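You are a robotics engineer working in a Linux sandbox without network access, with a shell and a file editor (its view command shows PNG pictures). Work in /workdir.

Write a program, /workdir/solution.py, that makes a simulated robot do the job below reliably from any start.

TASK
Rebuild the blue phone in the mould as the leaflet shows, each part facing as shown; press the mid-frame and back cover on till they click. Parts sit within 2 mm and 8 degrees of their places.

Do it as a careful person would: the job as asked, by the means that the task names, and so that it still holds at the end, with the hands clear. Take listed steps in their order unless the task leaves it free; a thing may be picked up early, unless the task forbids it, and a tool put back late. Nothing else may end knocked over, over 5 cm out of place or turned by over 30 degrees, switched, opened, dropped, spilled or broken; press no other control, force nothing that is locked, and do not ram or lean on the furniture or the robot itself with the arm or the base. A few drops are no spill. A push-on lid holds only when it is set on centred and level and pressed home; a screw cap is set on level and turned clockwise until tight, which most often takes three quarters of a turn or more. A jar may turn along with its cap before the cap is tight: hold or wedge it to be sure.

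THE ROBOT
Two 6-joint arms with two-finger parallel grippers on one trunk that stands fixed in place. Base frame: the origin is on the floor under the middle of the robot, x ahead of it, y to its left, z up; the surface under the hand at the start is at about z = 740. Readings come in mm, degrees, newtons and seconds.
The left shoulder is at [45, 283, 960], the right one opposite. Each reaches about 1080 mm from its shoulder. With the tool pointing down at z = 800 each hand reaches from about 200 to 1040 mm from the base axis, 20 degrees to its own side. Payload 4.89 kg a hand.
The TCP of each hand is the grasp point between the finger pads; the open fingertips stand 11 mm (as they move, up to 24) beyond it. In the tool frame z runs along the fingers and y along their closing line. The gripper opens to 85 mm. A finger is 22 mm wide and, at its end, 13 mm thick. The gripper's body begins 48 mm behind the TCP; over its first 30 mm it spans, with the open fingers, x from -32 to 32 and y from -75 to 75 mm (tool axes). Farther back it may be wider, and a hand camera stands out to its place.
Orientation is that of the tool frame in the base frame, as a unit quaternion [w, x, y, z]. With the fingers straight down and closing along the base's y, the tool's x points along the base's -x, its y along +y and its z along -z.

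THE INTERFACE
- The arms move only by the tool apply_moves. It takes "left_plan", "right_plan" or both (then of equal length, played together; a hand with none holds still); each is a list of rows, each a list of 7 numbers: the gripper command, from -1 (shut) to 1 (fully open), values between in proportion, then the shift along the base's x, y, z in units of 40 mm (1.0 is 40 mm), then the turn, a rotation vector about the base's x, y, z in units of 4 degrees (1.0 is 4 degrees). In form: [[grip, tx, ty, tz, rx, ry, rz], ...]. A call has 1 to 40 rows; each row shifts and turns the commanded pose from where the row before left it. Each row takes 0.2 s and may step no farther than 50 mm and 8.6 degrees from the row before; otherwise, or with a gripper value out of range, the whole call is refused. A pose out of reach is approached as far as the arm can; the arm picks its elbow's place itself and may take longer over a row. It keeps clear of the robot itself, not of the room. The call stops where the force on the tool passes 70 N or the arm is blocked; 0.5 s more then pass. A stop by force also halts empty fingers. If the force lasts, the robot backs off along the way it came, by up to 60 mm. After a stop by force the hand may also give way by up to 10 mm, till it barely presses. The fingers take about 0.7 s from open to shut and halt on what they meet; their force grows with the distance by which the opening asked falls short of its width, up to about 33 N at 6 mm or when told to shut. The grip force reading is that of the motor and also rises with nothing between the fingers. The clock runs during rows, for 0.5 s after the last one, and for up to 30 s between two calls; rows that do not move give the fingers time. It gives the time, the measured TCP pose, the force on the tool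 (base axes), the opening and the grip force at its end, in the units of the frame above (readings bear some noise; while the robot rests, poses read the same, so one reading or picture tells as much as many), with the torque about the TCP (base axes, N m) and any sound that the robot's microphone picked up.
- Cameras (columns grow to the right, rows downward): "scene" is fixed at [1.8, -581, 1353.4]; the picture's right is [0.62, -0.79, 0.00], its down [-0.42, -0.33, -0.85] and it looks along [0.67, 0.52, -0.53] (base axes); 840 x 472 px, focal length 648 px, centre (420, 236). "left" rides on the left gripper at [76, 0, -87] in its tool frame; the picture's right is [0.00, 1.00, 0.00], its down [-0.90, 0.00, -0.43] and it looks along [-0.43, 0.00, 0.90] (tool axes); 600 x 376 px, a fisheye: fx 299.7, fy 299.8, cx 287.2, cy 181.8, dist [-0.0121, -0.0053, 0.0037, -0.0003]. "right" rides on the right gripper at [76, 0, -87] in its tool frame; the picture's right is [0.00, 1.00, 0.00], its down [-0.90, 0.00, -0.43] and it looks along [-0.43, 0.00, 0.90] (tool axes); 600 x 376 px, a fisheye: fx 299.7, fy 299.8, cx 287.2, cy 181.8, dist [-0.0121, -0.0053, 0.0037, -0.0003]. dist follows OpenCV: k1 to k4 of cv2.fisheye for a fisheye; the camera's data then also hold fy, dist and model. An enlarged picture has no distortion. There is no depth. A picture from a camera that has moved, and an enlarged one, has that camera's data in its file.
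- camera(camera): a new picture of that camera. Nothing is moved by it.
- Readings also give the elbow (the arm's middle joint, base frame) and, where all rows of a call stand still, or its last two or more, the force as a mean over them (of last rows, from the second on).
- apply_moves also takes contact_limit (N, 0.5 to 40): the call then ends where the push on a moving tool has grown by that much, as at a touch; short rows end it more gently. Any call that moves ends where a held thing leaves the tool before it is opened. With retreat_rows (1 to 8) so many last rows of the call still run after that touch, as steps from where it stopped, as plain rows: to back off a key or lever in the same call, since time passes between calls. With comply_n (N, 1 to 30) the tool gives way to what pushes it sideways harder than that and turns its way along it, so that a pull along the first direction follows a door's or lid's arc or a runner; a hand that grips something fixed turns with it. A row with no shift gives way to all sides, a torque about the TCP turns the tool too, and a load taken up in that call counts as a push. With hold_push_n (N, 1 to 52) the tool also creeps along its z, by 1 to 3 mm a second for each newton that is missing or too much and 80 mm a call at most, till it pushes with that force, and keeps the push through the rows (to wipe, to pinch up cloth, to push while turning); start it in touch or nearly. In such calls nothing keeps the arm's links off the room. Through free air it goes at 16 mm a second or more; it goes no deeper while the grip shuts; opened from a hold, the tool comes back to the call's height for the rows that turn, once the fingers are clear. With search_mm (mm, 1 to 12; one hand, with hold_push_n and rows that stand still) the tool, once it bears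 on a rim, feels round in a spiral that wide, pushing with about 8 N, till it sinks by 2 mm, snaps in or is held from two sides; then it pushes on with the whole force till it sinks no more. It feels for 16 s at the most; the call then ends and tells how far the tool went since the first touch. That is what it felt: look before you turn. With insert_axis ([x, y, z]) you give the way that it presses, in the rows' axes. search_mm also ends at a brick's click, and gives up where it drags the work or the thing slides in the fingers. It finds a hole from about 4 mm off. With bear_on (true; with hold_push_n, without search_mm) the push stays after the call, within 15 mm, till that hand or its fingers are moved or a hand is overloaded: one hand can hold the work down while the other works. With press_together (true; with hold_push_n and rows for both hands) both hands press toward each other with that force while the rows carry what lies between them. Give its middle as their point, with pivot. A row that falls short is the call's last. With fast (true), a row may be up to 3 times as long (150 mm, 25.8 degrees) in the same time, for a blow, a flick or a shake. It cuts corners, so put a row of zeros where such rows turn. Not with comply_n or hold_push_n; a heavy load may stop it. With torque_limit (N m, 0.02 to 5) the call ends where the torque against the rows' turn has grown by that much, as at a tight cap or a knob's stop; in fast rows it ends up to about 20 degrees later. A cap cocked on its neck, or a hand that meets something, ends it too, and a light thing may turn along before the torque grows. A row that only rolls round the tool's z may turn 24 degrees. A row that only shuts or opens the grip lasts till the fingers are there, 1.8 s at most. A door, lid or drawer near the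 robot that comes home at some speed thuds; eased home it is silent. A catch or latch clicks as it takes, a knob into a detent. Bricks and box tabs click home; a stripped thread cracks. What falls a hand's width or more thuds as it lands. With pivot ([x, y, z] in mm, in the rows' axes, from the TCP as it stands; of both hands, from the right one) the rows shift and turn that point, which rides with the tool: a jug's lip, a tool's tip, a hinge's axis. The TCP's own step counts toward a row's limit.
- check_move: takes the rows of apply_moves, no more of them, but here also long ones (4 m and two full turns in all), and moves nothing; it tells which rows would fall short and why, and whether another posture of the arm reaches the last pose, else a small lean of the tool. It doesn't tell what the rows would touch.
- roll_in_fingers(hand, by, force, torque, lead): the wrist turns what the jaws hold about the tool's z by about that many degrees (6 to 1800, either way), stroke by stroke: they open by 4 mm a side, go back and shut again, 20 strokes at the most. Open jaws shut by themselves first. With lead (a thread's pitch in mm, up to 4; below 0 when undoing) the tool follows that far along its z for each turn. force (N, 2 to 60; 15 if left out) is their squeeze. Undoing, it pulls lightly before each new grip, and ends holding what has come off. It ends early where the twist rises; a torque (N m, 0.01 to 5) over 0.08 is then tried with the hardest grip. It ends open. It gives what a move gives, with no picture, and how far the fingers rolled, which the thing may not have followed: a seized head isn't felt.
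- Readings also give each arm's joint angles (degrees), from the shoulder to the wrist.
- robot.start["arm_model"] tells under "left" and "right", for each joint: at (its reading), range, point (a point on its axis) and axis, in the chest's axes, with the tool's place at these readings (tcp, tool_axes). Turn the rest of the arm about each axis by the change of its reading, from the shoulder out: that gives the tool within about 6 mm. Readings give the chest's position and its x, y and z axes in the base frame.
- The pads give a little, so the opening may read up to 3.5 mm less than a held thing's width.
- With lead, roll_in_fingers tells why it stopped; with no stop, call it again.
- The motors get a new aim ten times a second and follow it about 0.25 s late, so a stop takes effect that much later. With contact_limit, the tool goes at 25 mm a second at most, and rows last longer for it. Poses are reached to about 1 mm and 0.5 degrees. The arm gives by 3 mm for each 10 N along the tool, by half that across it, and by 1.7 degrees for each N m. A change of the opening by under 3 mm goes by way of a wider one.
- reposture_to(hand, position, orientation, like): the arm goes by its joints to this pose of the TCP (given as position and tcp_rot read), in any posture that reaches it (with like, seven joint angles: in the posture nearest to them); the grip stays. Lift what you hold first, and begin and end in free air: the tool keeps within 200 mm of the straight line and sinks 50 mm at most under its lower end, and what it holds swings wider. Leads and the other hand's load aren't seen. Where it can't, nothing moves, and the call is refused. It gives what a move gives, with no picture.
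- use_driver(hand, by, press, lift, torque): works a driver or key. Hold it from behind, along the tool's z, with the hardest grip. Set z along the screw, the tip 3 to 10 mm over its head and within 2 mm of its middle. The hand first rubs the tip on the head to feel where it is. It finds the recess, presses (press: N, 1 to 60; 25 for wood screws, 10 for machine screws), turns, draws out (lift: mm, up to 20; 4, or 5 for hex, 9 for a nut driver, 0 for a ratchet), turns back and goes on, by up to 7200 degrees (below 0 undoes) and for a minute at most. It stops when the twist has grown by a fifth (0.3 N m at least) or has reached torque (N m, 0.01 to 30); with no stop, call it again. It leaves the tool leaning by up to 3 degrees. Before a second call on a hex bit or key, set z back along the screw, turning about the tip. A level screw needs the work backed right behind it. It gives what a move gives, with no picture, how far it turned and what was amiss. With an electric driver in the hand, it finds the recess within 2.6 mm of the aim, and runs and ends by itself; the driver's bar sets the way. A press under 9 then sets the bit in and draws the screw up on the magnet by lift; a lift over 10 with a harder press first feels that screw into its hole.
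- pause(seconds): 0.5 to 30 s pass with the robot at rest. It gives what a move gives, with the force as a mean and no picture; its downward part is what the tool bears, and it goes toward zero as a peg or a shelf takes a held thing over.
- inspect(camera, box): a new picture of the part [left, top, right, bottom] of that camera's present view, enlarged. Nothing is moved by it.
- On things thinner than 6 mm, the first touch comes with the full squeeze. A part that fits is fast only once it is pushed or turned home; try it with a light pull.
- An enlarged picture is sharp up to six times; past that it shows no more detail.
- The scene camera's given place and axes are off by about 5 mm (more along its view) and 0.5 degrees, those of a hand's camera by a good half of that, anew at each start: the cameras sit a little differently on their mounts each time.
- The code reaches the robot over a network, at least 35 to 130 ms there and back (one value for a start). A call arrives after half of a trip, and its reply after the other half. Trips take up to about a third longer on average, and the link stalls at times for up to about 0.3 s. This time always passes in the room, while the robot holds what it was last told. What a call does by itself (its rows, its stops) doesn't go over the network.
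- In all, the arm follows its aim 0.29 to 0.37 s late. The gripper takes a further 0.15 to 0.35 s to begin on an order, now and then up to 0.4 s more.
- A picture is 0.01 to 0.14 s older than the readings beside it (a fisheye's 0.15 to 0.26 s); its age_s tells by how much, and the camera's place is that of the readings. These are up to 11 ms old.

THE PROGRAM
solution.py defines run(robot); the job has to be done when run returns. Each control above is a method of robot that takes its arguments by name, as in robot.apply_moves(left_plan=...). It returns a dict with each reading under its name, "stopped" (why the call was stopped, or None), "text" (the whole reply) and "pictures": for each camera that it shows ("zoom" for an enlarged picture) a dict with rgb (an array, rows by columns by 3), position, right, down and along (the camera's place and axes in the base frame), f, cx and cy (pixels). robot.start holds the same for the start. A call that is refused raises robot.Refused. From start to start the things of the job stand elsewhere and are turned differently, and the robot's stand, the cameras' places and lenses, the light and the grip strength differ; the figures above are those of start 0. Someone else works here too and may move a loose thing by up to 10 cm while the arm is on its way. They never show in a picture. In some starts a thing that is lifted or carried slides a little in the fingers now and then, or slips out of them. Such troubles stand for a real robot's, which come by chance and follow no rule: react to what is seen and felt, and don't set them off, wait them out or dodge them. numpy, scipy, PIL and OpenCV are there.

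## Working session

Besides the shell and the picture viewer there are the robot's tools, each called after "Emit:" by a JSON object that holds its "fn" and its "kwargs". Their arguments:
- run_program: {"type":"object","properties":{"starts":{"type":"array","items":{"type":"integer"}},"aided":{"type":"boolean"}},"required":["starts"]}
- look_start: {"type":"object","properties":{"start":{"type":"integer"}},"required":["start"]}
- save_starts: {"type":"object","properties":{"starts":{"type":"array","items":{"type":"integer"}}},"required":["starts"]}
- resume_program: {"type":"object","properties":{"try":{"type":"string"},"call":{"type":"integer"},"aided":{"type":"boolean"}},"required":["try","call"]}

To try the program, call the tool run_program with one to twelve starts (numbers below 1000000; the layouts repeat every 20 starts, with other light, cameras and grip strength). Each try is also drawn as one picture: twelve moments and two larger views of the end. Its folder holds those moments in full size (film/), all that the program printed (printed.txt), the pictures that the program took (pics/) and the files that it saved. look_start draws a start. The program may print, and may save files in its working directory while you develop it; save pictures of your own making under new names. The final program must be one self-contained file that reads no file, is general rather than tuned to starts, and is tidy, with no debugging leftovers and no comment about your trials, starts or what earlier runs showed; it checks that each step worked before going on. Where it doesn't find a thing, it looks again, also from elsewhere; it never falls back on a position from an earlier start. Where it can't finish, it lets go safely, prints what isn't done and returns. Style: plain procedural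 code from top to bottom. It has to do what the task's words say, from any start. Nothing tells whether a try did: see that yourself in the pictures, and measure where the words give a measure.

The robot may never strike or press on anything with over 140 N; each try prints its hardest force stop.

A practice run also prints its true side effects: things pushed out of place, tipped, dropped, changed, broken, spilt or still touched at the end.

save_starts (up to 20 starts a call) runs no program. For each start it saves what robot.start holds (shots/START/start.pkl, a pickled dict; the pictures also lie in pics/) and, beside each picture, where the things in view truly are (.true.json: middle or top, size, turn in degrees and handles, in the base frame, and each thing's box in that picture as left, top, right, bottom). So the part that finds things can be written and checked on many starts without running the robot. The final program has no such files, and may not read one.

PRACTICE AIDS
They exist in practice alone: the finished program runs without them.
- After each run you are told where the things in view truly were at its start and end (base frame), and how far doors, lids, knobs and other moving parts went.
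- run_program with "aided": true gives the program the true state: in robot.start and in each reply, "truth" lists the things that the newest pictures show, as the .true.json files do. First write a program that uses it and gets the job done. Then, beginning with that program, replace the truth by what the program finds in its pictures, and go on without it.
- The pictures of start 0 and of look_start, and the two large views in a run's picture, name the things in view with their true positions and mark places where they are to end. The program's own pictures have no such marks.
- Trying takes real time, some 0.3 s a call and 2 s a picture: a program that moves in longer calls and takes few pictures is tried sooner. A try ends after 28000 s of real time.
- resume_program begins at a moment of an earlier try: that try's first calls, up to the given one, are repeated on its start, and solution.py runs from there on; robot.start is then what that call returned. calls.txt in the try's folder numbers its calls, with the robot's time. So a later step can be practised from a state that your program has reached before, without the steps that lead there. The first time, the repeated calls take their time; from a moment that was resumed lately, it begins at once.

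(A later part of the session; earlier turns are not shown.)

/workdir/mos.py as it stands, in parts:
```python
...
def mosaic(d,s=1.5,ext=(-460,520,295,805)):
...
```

View /workdir/v/a.png

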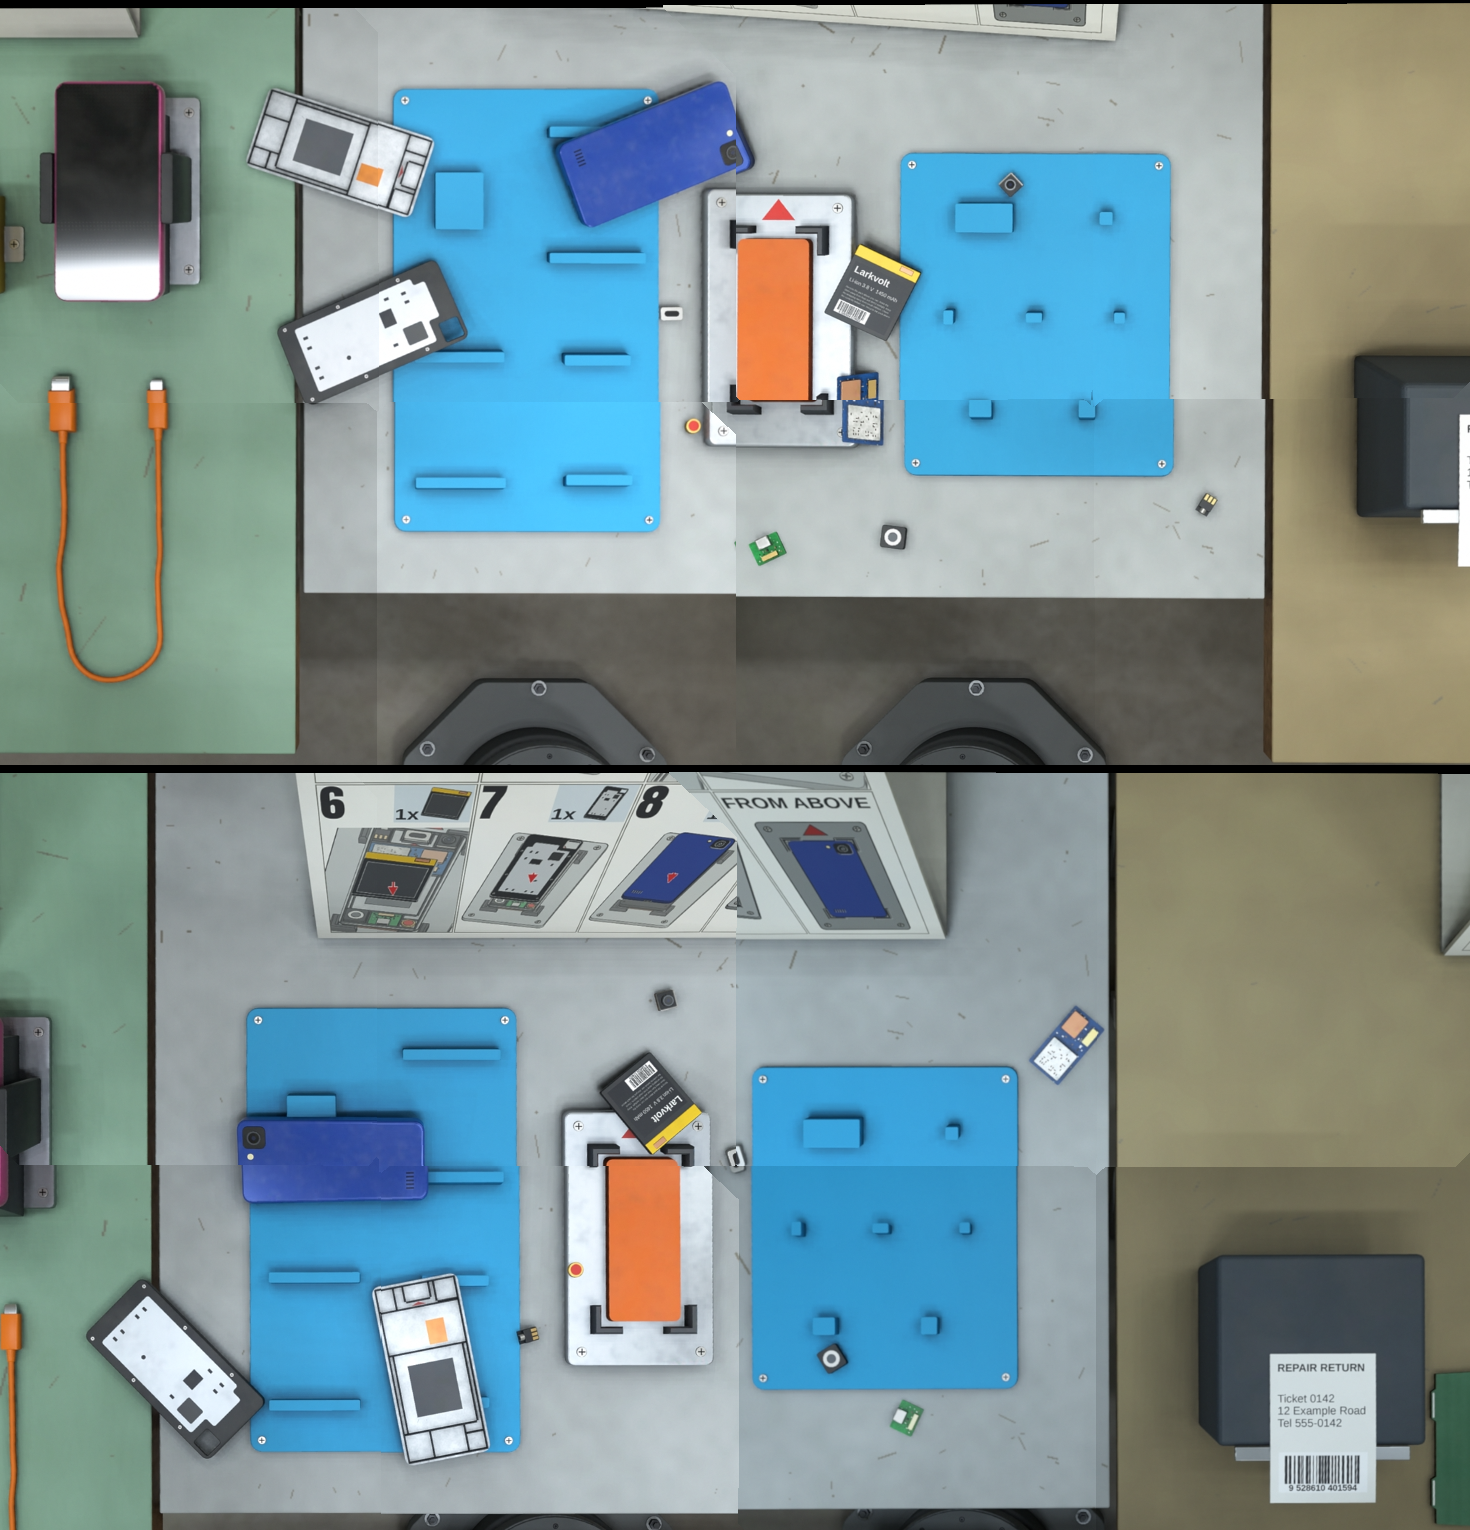

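```bash
cd /workdir; ls; cat lib0.py; cat eng.py; cat solution.py | tail -80
```

```text
eng.py
fit_batt.pkl
fit_board.pkl
fit_cam.pkl
fit_cover.pkl
fit_ear.pkl
fit_frame.pkl
fit_jack.pkl
fit_mid.pkl
fit_motor.pkl
fit_port.pkl
fit_spk.pkl
init.pkl
lib0.py
m2.py
m3.py
m4.py
m5.py
m6.py
m7.py
m_mould.py
mont.py
mos.py
mould_fit.pkl
mould_fit2.pkl
mould_fit3.pkl
pics
runs
shots
solution.py
start0
v
import numpy as np, cv2, pickle, json
from scipy.spatial.transform import Rotation as Rot
def quatR(q): return Rot.from_quat([q[1],q[2],q[3],q[0]]).as_matrix()
def Rz(a): return Rot.from_euler('z',a,degrees=True).as_matrix()
DOWN=np.diag([-1.,1,-1])
class S: pass
def init(robot):
    S.robot=robot; S.r=robot.start; S.grip={'left':1,'right':1}; S.cmd={h:pose(h) for h in ('left','right')}
def pose(h): return np.array(S.r[h+'_position']),quatR(S.r[h+'_tcp_rot'])
def move(h,p,R=None,grip=None,step=45,**kw):
    p0,R0=S.cmd[h]
    if R is None: R=R0
    if grip is not None: S.grip[h]=grip
    d=np.array(p,float)-p0; rv=Rot.from_matrix(R@R0.T).as_rotvec(degrees=True)
    n=int(max(1,np.ceil(np.linalg.norm(d)/step),np.ceil(np.linalg.norm(rv)/8)))
    rows=[[S.grip[h],*(d/n/40),*(rv/n/4)]]*n
    for i in range(0,n,40):
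        S.r=S.robot.apply_moves(**{h+'_plan':[list(map(float,r)) for r in rows[i:i+40]]},**kw)
    S.cmd[h]=(np.array(p,float),R)
    if S.r['stopped']: S.cmd[h]=pose(h)
    return S.r
def proj(c,P):
    d=np.atleast_2d(P)-c['position']; x=d@c['right']; y=d@c['down']; z=d@c['along']
    if c.get('model')=='fisheye':
        r=np.hypot(x,y); t=np.arctan2(r,z); k=c['dist']
        td=t*(1+k[0]*t**2+k[1]*t**4+k[2]*t**6+k[3]*t**8); s=td/np.maximum(r,1e-9)
        return np.c_[c['cx']+c['f']*x*s,c['cy']+c['fy']*y*s]
    return np.c_[c['cx']+c['f']*x/z,c['cy']+c.get('fy',c['f'])*y/z]
def save(name,o): pickle.dump(o,open(name+'.pkl','wb'))
CAM_P=np.array([76,0,-87.]); 
_a=np.array([-0.4315,0,0.9021]); _a/=np.linalg.norm(_a); _r=np.array([0,1.,0])
CAM_R=np.c_[_r,np.cross(_a,_r),_a]
def campose(h):
    p,R=pose(h); c=dict(S.robot.start['pictures'][h]); Rc=R@CAM_R
    c.update(position=p+R@CAM_P,right=Rc[:,0],down=Rc[:,1],along=Rc[:,2]); return c
def Ry(a): return Rot.from_euler('y',a,degrees=True).as_matrix()
def Rx(a): return Rot.from_euler('x',a,degrees=True).as_matrix()
LOG=[]
def shot(h,P,half,tag):
    u,v=proj(campose(h),np.array(P,float))[0]
    r=S.robot.inspect(camera=h,box=[int(u-half),int(v-half),int(u+half),int(v+half)])
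    z=dict(r['pictures']['zoom']); z['tag']=tag; z['tcp']=pose(h); z['hand']=h; z['cmd']=S.cmd[h]; z["opening"]=S.r[h+'_opening']; z["joints"]=S.r[h+'_joint angles']; z['truth']=r.get('truth')
    LOG.append(z); return z
def view(h,P,dist,yaw,tilt,roll=0):
    "camera looks at P from dist; tilt 25.5 = tool vertical"
    R=Rz(yaw)@Rx(roll)@Ry(25.5-tilt)@DOWN
    move(h,np.array(P)-dist*(R@CAM_R)[:,2]-R@CAM_P,R); S.r=S.robot.pause(seconds=0.6)
"offline measuring engine"
import numpy as np, cv2, pickle
from scipy.spatial.transform import Rotation as Rot
from scipy.ndimage import gaussian_filter1d
def T(p=(0,0,0),rv=(0,0,0)):
    M=np.eye(4); M[:3,:3]=Rot.from_rotvec(rv,degrees=True).as_matrix(); M[:3,3]=p; return M
def T6(v): return T(v[:3],v[3:])
def v6(M): return np.r_[M[:3,3],Rot.from_matrix(M[:3,:3]).as_rotvec(degrees=True)]
inv=np.linalg.inv
def ap(M,P): return P@M[:3,:3].T+M[:3,3]
def camT(z):
    M=np.eye(4); M[:3,:3]=Rot.from_matrix(np.c_[z['right'],z['down'],z['along']]).as_matrix(); M[:3,3]=z['position']; return M
def pix(z,Pc): return np.c_[z['cx']+z['f']*Pc[:,0]/Pc[:,2]-.5,z['cy']+z['f']*Pc[:,1]/Pc[:,2]-.5]
def rect(x,y,w,h,r=0,n=3):
    if r<=0: return np.array([[x+w/2,y+h/2],[x-w/2,y+h/2],[x-w/2,y-h/2],[x+w/2,y-h/2]])
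    out=[]
    for k,(sx,sy) in enumerate([(1,1),(-1,1),(-1,-1),(1,-1)]):
        a=np.radians(90*k+np.linspace(0,90,n+1)); out.append(np.c_[x+sx*(w/2-r)+r*np.cos(a),y+sy*(h/2-r)+r*np.sin(a)])
    return np.vstack(out)
def disc(x,y,d,n=16):
    a=np.arange(n)*2*np.pi/n; return np.c_[x+d/2*np.cos(a),y+d/2*np.sin(a)]
def planes(pr):
    poly,z0,z1=pr[:3]; e=np.roll(poly,-1,0)-poly; n=np.c_[e[:,1],-e[:,0]]; n/=np.linalg.norm(n,axis=1)[:,None]
    A=np.vstack([[0,0,1],[0,0,-1],np.c_[n,0*n[:,0]]]); b=np.r_[z1,-z0,(n*poly).sum(1)]; return A,b
def cast(model,eye,D):
    t=np.full(len(D),np.inf); col=np.full((len(D),3),np.nan)
    for pr in model:
        A,b=planes(pr); den=D@A.T; den[np.abs(den)<1e-12]=1e-12; tt=(b-A@eye)/den
        tin=np.where(den<0,tt,-np.inf); k=tin.argmax(1); ti=tin.max(1); to=np.where(den>0,tt,np.inf).min(1)
        hit=(ti<=to)&(ti<t)&(ti>0); t[hit]=ti[hit]
        col[hit]=np.outer(np.where(k[hit]==0,1,.55),pr[3])
    return t,col
def segs(model):
    a=[];b=[];use=[]
    for pr in model:
        poly,z0,z1=pr[:3]; fl=pr[4] if len(pr)>4 else 'tb'
        q=np.roll(poly,-1,0); o=np.ones((len(poly),1))
        if 't' in fl: a.append(np.c_[poly,z1*o]); b.append(np.c_[q,z1*o])
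        if 'b' in fl: a.append(np.c_[poly,z0*o]); b.append(np.c_[q,z0*o])
    return np.vstack(a),np.vstack(b)
def sampling(model,sp):
    a,b=segs(model); L=np.linalg.norm(b-a,axis=1); I=[];F=[]
    for i,l in enumerate(L):
        n=int(max(1,round(l/sp))) if l>sp*.3 else 0
        I+=[i]*n; F+=list((np.arange(n)+.5)/max(n,1))
    return np.array(I),np.array(F)
def points(model,I,F):
    a,b=segs(model); d=b[I]-a[I]; return a[I]+F[:,None]*d, d/np.linalg.norm(d,axis=1)[:,None]
def match(z,M,model,P,Tn,rng):
    "M: object->camera. rng in mm"
    eye=inv(M)[:3,3]; D=P-eye; dist=np.linalg.norm(D,axis=1); D=D/dist[:,None]
    N=np.cross(D,Tn); N/=np.linalg.norm(N,axis=1)[:,None]+1e-9
    e=.12
    t1,c1=cast(model,eye,(P+e*N-eye)/dist[:,None]); t2,c2=cast(model,eye,(P-e*N-eye)/dist[:,None])
    vis=np.maximum(t1,t2)>dist-.6; vis&=np.minimum(t1,t2)>dist-1.0
    C=c1-c2; unk=np.isnan(C[:,0]); C[unk]=0; mag=np.linalg.norm(C,axis=1); vis&=unk|(mag>12)
    uv=pix(z,ap(M,P)); tv=pix(z,ap(M,P+.01*Tn))-uv; n=np.c_[tv[:,1],-tv[:,0]]; n/=np.linalg.norm(n,axis=1)[:,None]+1e-12
    n*=np.sign(((pix(z,ap(M,P+.01*N))-uv)*n).sum(1))[:,None]
    H,W=z['rgb'].shape[:2]; vis&=(uv[:,0]>3)&(uv[:,0]<W-4)&(uv[:,1]>3)&(uv[:,1]<H-4)
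    r=max(2.,rng*z['f']/dist.mean()); s=np.arange(-np.ceil(r)-3,np.ceil(r)+3.1,.5)
    if 'img' not in z: z['img']=cv2.GaussianBlur(z['rgb'].astype(np.float32),(0,0),.8)
    G=(uv[:,None]+s[None,:,None]*n[:,None]).astype(np.float32)
    prof=cv2.remap(z['img'],G[...,0],G[...,1],cv2.INTER_LINEAR,borderMode=cv2.BORDER_REPLICATE)
    g=gaussian_filter1d(prof,1.5,axis=1,order=1)*2
    resp=np.where(unk[:,None],np.linalg.norm(g,axis=2),np.einsum('nsc,nc->ns',g,C/(mag[:,None]+1e-9)))
    pk=np.zeros_like(resp); pk[:,1:-1]=resp[:,1:-1]*((resp[:,1:-1]>=resp[:,:-2])&(resp[:,1:-1]>resp[:,2:]))
    pk*=(np.abs(s)<=r)*np.exp(-.5*(s/r)**2)
    k=np.clip(pk.argmax(1),1,len(s)-2); i=np.arange(len(P)); y0,y1,y2=resp[i,k-1],resp[i,k],resp[i,k+1]
    off=s[k]+.5*np.clip(.5*(y0-y2)/(y0-2*y1+y2-1e-9),-1,1)
    ok=vis&(pk[i,k]>4)
    return dict(vis=vis,ok=ok,uv=uv,n=n,q=uv+off[:,None]*n,w=np.minimum(1,y1/15),off=off)
def draw(z,m,scale=1):
    im=cv2.resize(z['rgb'][...,::-1],None,fx=scale,fy=scale,interpolation=cv2.INTER_CUBIC)
    for u,v,o in zip(m['uv'],m['vis'],m['ok']):
        if v: cv2.circle(im,tuple(np.int32(((u+.5)*scale-.5)*16)),14,(0,255,0) if o else (0,0,255),-1,cv2.LINE_AA,4)
    return im
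def ortho(z,M,zp,ext,s):
    "M object->camera; image of plane z=zp; ext=(x0,x1,y0,y1); y up"
    xs=np.arange(ext[0],ext[1],1/s)+.5/s; ys=np.arange(ext[3],ext[2],-1/s)-.5/s; X,Y=np.meshgrid(xs,ys)
    uv=pix(z,ap(M,np.c_[X.ravel(),Y.ravel(),np.full(X.size,zp)])).reshape(*X.shape,2).astype(np.float32)
    return cv2.remap(z['rgb'],uv[...,0],uv[...,1],cv2.INTER_CUBIC)[...,::-1].copy()
def grid(im,ext,s,step=5):
    im=im.copy(); H,W=im.shape[:2]; ov=im.copy()
    for x in np.arange(np.ceil(ext[0]/step)*step,ext[1],step):
        u=int((x-ext[0])*s); cv2.line(ov,(u,0),(u,H),(0,255,255),1); cv2.putText(im,f'{x:g}',(u+1,12),0,.4,(0,0,255),1)
    for y in np.arange(np.ceil(ext[2]/step)*step,ext[3],step):
        v=int((ext[3]-y)*s); cv2.line(ov,(0,v),(W,v),(0,255,255),1); cv2.putText(im,f'{y:g}',(0,v-1),0,.4,(0,0,255),1)
    return cv2.addWeighted(im,.75,ov,.25,0)
def fit(views,build,par,free,Ms,rngs,sp=1.,prior=None,verbose=True):
    """per-view object->camera poses Ms and the free parameters; prior keeps camera distances"""
    par=dict(par); Ms=[M.copy() for M in Ms]; M0=[M.copy() for M in (prior or Ms)]
    for it,(rng,usepar) in enumerate(rngs):
        model=build(par); I,F=sampling(model,sp); P,Tn=points(model,I,F); fr=free if usepar else []
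        dP=[]
        for k in fr:
            q=dict(par); q[k]+=.01; dP.append((points(build(q),I,F)[0]-P)/.01)
        nv=len(views); n=len(fr)+6*nv; A=np.zeros((n,n)); g=np.zeros(n); ms=[]; rs=[]
        for j,(z,M) in enumerate(zip(views,Ms)):
            m=match(z,M,model,P,Tn,rng); ms.append(m); ok=m['ok']; Pk=P[ok]; nn=m['n'][ok]
            f=lambda Q,M=M:(pix(z,ap(M,Q))*nn).sum(1)
            sc=z['f']/np.linalg.norm(M[:3,3]); r=m['off'][ok]/sc; f0=f(Pk)
            J=[(f(Pk+.01*d[ok])-f0)/.01 for d in dP]+[(f(ap(T6(np.eye(6)[k]*.01),Pk))-f0)/.01 for k in range(6)]
            J=np.array(J).T/sc; w=m['w'][ok]/(1+(r/(rng*.3))**2)/(.1+rng*.2)**2
            idx=np.r_[np.arange(len(fr)),len(fr)+6*j+np.arange(6)]
            A[np.ix_(idx,idx)]+=J.T@(w[:,None]*J); g[idx]+=J.T@(w*r); rs.append(np.median(np.abs(r)))
            d=v6(inv(M)@M0[j]); W=1/np.array([1.5,1.5,1.5,.3,.3,.3])**2*(1 if prior else .02); ii=idx[len(fr):]
            A[ii,ii]+=W; g[ii]+=W*d
        A[np.arange(len(fr)),np.arange(len(fr))]+=3
        x=np.linalg.solve(A,g)
        for k,v in zip(fr,x): par[k]+=v
        Ms=[M@T6(x[len(fr)+6*j:][:6]) for j,M in enumerate(Ms)]
    if verbose: print('res mm',np.round(rs,3)); print({k:round(float(v),2) for k,v in par.items()})
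    return par,Ms,ms
import numpy as np, cv2, pickle, json
from scipy.spatial.transform import Rotation as Rot
def quatR(q): return Rot.from_quat([q[1],q[2],q[3],q[0]]).as_matrix()
def Rz(a): return Rot.from_euler('z',a,degrees=True).as_matrix()
DOWN=np.diag([-1.,1,-1])
class S: pass
def init(robot):
    S.robot=robot; S.r=robot.start; S.grip={'left':1,'right':1}; S.cmd={h:pose(h) for h in ('left','right')}
def pose(h): return np.array(S.r[h+'_position']),quatR(S.r[h+'_tcp_rot'])
def move(h,p,R=None,grip=None,step=45,**kw):
    p0,R0=S.cmd[h]
    if R is None: R=R0
    if grip is not None: S.grip[h]=grip
    d=np.array(p,float)-p0; rv=Rot.from_matrix(R@R0.T).as_rotvec(degrees=True)
    n=int(max(1,np.ceil(np.linalg.norm(d)/step),np.ceil(np.linalg.norm(rv)/8)))
    rows=[[S.grip[h],*(d/n/40),*(rv/n/4)]]*n
    for i in range(0,n,40):
        S.r=S.robot.apply_moves(**{h+'_plan':[list(map(float,r)) for r in rows[i:i+40]]},**kw)
    S.cmd[h]=(np.array(p,float),R)
    if S.r['stopped']: S.cmd[h]=pose(h)
    return S.r
def proj(c,P):
    d=np.atleast_2d(P)-c['position']; x=d@c['right']; y=d@c['down']; z=d@c['along']
    if c.get('model')=='fisheye':
        r=np.hypot(x,y); t=np.arctan2(r,z); k=c['dist']
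        td=t*(1+k[0]*t**2+k[1]*t**4+k[2]*t**6+k[3]*t**8); s=td/np.maximum(r,1e-9)
        return np.c_[c['cx']+c['f']*x*s,c['cy']+c['fy']*y*s]
    return np.c_[c['cx']+c['f']*x/z,c['cy']+c.get('fy',c['f'])*y/z]
def save(name,o): pickle.dump(o,open(name+'.pkl','wb'))
CAM_P=np.array([76,0,-87.]); 
_a=np.array([-0.4315,0,0.9021]); _a/=np.linalg.norm(_a); _r=np.array([0,1.,0])
CAM_R=np.c_[_r,np.cross(_a,_r),_a]
def campose(h):
    p,R=pose(h); c=dict(S.robot.start['pictures'][h]); Rc=R@CAM_R
    c.update(position=p+R@CAM_P,right=Rc[:,0],down=Rc[:,1],along=Rc[:,2]); return c
def Ry(a): return Rot.from_euler('y',a,degrees=True).as_matrix()
def Rx(a): return Rot.from_euler('x',a,degrees=True).as_matrix()
LOG=[]
def shot(h,P,half,tag):
    u,v=proj(campose(h),np.array(P,float))[0]
    r=S.robot.inspect(camera=h,box=[int(u-half),int(v-half),int(u+half),int(v+half)])
    z=dict(r['pictures']['zoom']); z['tag']=tag; z['tcp']=pose(h); z['hand']=h; z['cmd']=S.cmd[h]; z["opening"]=S.r[h+'_opening']; z["joints"]=S.r[h+'_joint angles']; z['truth']=r.get('truth')
    LOG.append(z); return z
def view(h,P,dist,yaw,tilt,roll=0):
    "camera looks at P from dist; tilt 25.5 = tool vertical"
    R=Rz(yaw)@Rx(roll)@Ry(25.5-tilt)@DOWN
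    move(h,np.array(P)-dist*(R@CAM_R)[:,2]-R@CAM_P,R); S.r=S.robot.pause(seconds=0.6)
def both(pl,pr,R):
    plans={}
    n=1
    for h,p in (('left',pl),('right',pr)):
        p0,R0=S.cmd[h]; n=int(max(n,np.ceil(np.linalg.norm(p-p0)/48),np.ceil(np.linalg.norm(Rot.from_matrix(R@R0.T).as_rotvec(degrees=True))/8)))
    for h,p in (('left',pl),('right',pr)):
        p0,R0=S.cmd[h]; plans[h+'_plan']=[[1.,*map(float,(p-p0)/n/40),*map(float,Rot.from_matrix(R@R0.T).as_rotvec(degrees=True)/n/4)]]*n+[[1,0,0,0,0,0,0]]
        S.cmd[h]=p,R
    S.r=S.robot.apply_moves(**plans)
def tile(h,P,hx,hy,tag):
    uv=proj(campose(h),np.array(P)+[[a*hx,b*hy,0] for a in (-1,0,1) for b in (-1,0,1)])
    box=[*np.maximum(0,uv.min(0)).astype(int).tolist(),*np.minimum([600,376],uv.max(0)).astype(int).tolist()]
    r=S.robot.inspect(camera=h,box=box)
    z=dict(r['pictures']['zoom']); z.update(tag=tag,tcp=pose(h),hand=h,cmd=S.cmd[h],opening=S.r[h+'_opening'],truth=r.get('truth'),box=box); LOG.append(z)
def run(robot):
    init(robot)
    R=Ry(16)@DOWN
    for x in (430,670):
        cl=np.array([x,270,1200.]); cr=np.array([x,-210,1200.])
        both(cl-R@CAM_P,cr-R@CAM_P,R); print(S.r['stopped'],S.r['left_position'],S.r['right_position'])
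        for h,c in (('left',cl),('right',cr)):
            for dy in (-120,120): tile(h,[x,c[1]+dy,745],128,128,'tile')
            if x==430:
                r=robot.camera(camera=h); LOG.append(dict(r['pictures'][h],tag='fish',tcp=pose(h),hand=h,truth=r.get('truth')))
    save('log',LOG)
```

```bash
cd /workdir; cat mos.py mont.py; cat m7.py; ls v | head -100; ls runs
```

```text
from eng import *
def mosaic(d,s=1.5,ext=(-460,520,295,805)):
    L=[z for z in pickle.load(open(d+'/log.pkl','rb')) if z['tag']=='tile']
    xs=np.arange(ext[3],ext[2],-1/s); ys=np.arange(ext[1],ext[0],-1/s); Y,X=np.meshgrid(ys,xs); P=np.c_[X.ravel(),Y.ravel(),np.full(X.size,745)]
    out=np.zeros((*X.shape,3),np.uint8); best=np.full(X.shape,300.)
    for z in L:
        uv=pix(z,ap(inv(camT(z)),P)).reshape(*X.shape,2).astype(np.float32); e=np.abs(uv-299.5).max(2); m=e<best; best[m]=e[m]
        out[m]=cv2.remap(z['rgb'],uv[...,0],uv[...,1],cv2.INTER_LINEAR)[m]
    return out[...,::-1].copy()
import cv2,numpy as np,sys,glob
def mont(files,out,cols=3,flip=True,size=None,label=True):
    ims=[]
    for f in files:
        i=cv2.imread(f) if isinstance(f,str) else f
        if flip: i=np.ascontiguousarray(i[::-1,::-1])
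        if size: i=cv2.resize(i,(size,int(size*i.shape[0]/i.shape[1])),interpolation=cv2.INTER_AREA)
        if label and isinstance(f,str): cv2.putText(i,f.split('/')[-1][:-4],(5,18),0,0.55,(0,255,255),2)
        ims.append(i)
    H=max(i.shape[0] for i in ims); W=max(i.shape[1] for i in ims)
    ims=[np.pad(i,((0,H-i.shape[0]),(0,W-i.shape[1]),(0,0))) for i in ims]
    while len(ims)%cols: ims.append(np.zeros_like(ims[0]))
    cv2.imwrite(out,np.vstack([np.hstack(ims[j:j+cols]) for j in range(0,len(ims),cols)]))
from m6 import *
K=(40,40,43)
par=dict(W=56,L=118,r=5,zf=3,zw=5,t=1.2,X=25.9,Y=56.8,yb=41.7,ym=13.3,yl=-38.9,xj=-14.8,xe=8.6,ye=45.8,xc=12,yc=42.7,xb=23.2,xs=-9.2,xm=13.6,yv=-45.3,dx=0,dy=-12,dw=30,dh=34,ox=8,oy=24,ow=12,oh=16)
def build(p):
    g=type('g',(),p); t=g.t
    m=[(rect(0,0,g.W,g.L,g.r),0,g.zf,(170,170,170),'tb'),(rect(g.dx,g.dy,g.dw,g.dh),g.zf,g.zf+.03,(70,70,74),'t'),(rect(g.ox,g.oy,g.ow,g.oh),g.zf,g.zf+.03,(215,130,50),'t')]
    def wall(x0,x1,y0,y1): m.append((rect((x0+x1)/2,(y0+y1)/2,x1-x0+t,y1-y0+t),g.zf,g.zw,K,'tb'))
    for s in (-1,1): wall(s*g.X,s*g.X,-g.Y,g.Y); wall(-g.X,g.X,s*g.Y,s*g.Y); wall(s*g.xb,s*g.xb,g.yl,g.ym); wall(s*g.xe,s*g.xe,g.ye,g.Y)
    wall(-g.X,g.X,g.yb,g.yb); wall(-g.X,g.X,g.ym,g.ym); wall(-g.X,g.xb,g.yl,g.yl); wall(g.xj,g.xj,g.yb,g.Y); wall(-g.xe,g.xe,g.ye,g.ye); wall(g.xc,g.xc,g.yc,g.Y); wall(g.xc,g.X,g.yc,g.yc)
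    wall(g.xs,g.xs,-g.Y,g.yl); wall(g.xm,g.xm,-g.Y,g.yl); wall(g.xm,g.X,g.yv,g.yv)
    return m
V=views('frame'); O=INIT['frame']; Ms=[inv(camT(z)@HE)@O for z in V]; pri=Ms
Ms=align(V,Ms,build(par),6,2.5); free=list(par)
for rep in range(2):
    par,Ms,ms=fit(V,build,par,free,Ms,[(.8,0)]*2+[(.7,1)]*2+[(.4,1)]*3,sp=1.5,prior=pri,verbose=rep)
    Os=[camT(z)@HE@M for z,M in zip(V,Ms)]; O=O@T6(np.mean([v6(inv(O)@o) for o in Os],0)); pri=[inv(camT(z)@HE)@O for z in V]
print(v6(O),np.std([v6(inv(O)@o) for o in Os],0)); pickle.dump((par,Ms),open('fit_frame.pkl','wb'))
mont([draw(V[i],ms[i],1) for i in (1,2,10,11,13,17)],'v/a.png')
a.png
b.png
c.png
sc0.png
sc12.png
sc18.png
sc6.png
002_start0
003_start0
004_start0
005_start0
006_start0
007_start0
007_start1
```

```bash
cd /workdir; python -c "
from mos import *
im=mosaic('runs/007_start0'); cv2.imwrite('v/a.png',im); print(im.shape)
"; cat shots/0/pics/*left*.true.json | head -60; ls start0/pics
```

```text
(765, 1470, 3)
{"time_s": 0.0, "things": [{"name": "pocketed screen frame", "centre": [700.0, 294.0, 745.0], "size": [56.0, 118.0, 5.0], "yaw": 162.0, "tilt": 2, "foot_top_z": [740.0, 749.0], "box": [286, 195, 379, 249]}, {"name": "blue logic board", "centre": [532.0, -53.0, 748.0], "size": [50.0, 26.0, 4.0], "yaw": 0.0, "tilt": 32, "foot_top_z": [740.0, 757.0], "box": [66, 90, 87, 131]}, {"name": "headphone jack module", "centre": [468.0, -280.0, 742.0], "size": [9.0, 13.0, 4.0], "yaw": 58.0, "tilt": 0, "foot_top_z": [740.0, 744.0], "box": [-15, 85, -9, 96]}, {"name": "silver earpiece module", "centre": [591.0, 70.0, 742.0], "size": [15.0, 9.0, 4.0], "yaw": 90.0, "tilt": 0, "foot_top_z": [740.0, 744.0], "box": [153, 143, 166, 151]}, {"name": "square rear camera", "centre": [682.0, -152.0, 746.0], "size": [12.0, 12.0, 5.0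], "yaw": 133.0, "tilt": 0, "foot_top_z": [743.0, 748.0], "box": [52, 200, 60, 210]}, {"name": "black and white loudspeaker", "centre": [445.0, -71.0, 742.0], "size": [15.0, 16.0, 4.0], "yaw": 173.0, "tilt": 0, "foot_top_z": [740.0, 744.0], "box": [55, 43, 70, 59]}, {"name": "green port board", "centre": [437.0, 14.0, 742.0], "size": [21.0, 16.0, 4.0], "yaw": 116.0, "tilt": 0, "foot_top_z": [740.0, 744.0], "box": [100, 21, 121, 44]}, {"name": "round vibration motor", "centre": [519.0, 56.0, 742.0], "size": [10.0, 10.0, 4.0], "yaw": 88.0, "tilt": 0, "foot_top_z": [740.0, 743.0], "box": [138, 87, 147, 97]}, {"name": "yellow-banded battery", "centre": [611.0, -62.0, 749.0], "size": [44.0, 50.0, 4.0], "yaw": -117.0, "tilt": 8, "foot_top_z": [743.0, 756.0], "box": [70, 143, 95, 186]}, {"name": "small mid-frame", "centre": [579.0, 273.0, 749.0], "size": [56.0, 118.0, 6.0], "yaw": -157.0, "tilt": 9, "foot_top_z": [740.0, 758.0], "box": [267, 96, 375, 175]}, {"name": "blue back cover", "centre": [698.0, 85.0, 750.0], "size": [60.0, 122.0, 8.0], "yaw": -158.0, "tilt": 7, "foot_top_z": [740.0, 761.0], "box": [139, 190, 226, 252]}, {"name": "orange narrow plug", "centre": [527.0, 418.0, 743.0], "size": [12.0, 7.0, 38.0], "yaw": -90.0, "tilt": 90, "foot_top_z": [740.0, 747.0], "box": [430, 84, 447, 117]}, {"name": "label", "centre": [471.0, -440.0, 815.0], "size": [60.0, 85.0, 0.0], "yaw": -90.0, "tilt": 0, "foot_top_z": [814.0, 816.0]}, {"name": "label feeder", "centre": [511.0, -440.0, 777.0], "size": [120.0, 118.0, 75.0], "yaw": -90.0, "tilt": 0, "foot_top_z": [740.0, 815.0], "box": [-47, 88, -17, 162]}, {"name": "orange wide plug", "centre": [527.0, 482.0, 744.0], "size": [16.0, 8.0, 43.0], "yaw": -90.0, "tilt": 90, "foot_top_z": [740.0, 748.0], "box": [469, 88, 489, 122]}, {"name":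 "orange test lead", "centre": [421.0, 450.0, 742.0], "corners": [[352.0, 469.0, 742.0], [356.0, 426.0, 742.0], [510.0, 418.0, 743.0], [508.0, 482.0, 744.0]], "top_z": 744.0, "box": [412, -49, 510, 96]}]}000_left.json
000_left.png
000_right.json
000_right.png
000_scene.json
000_scene.png
```

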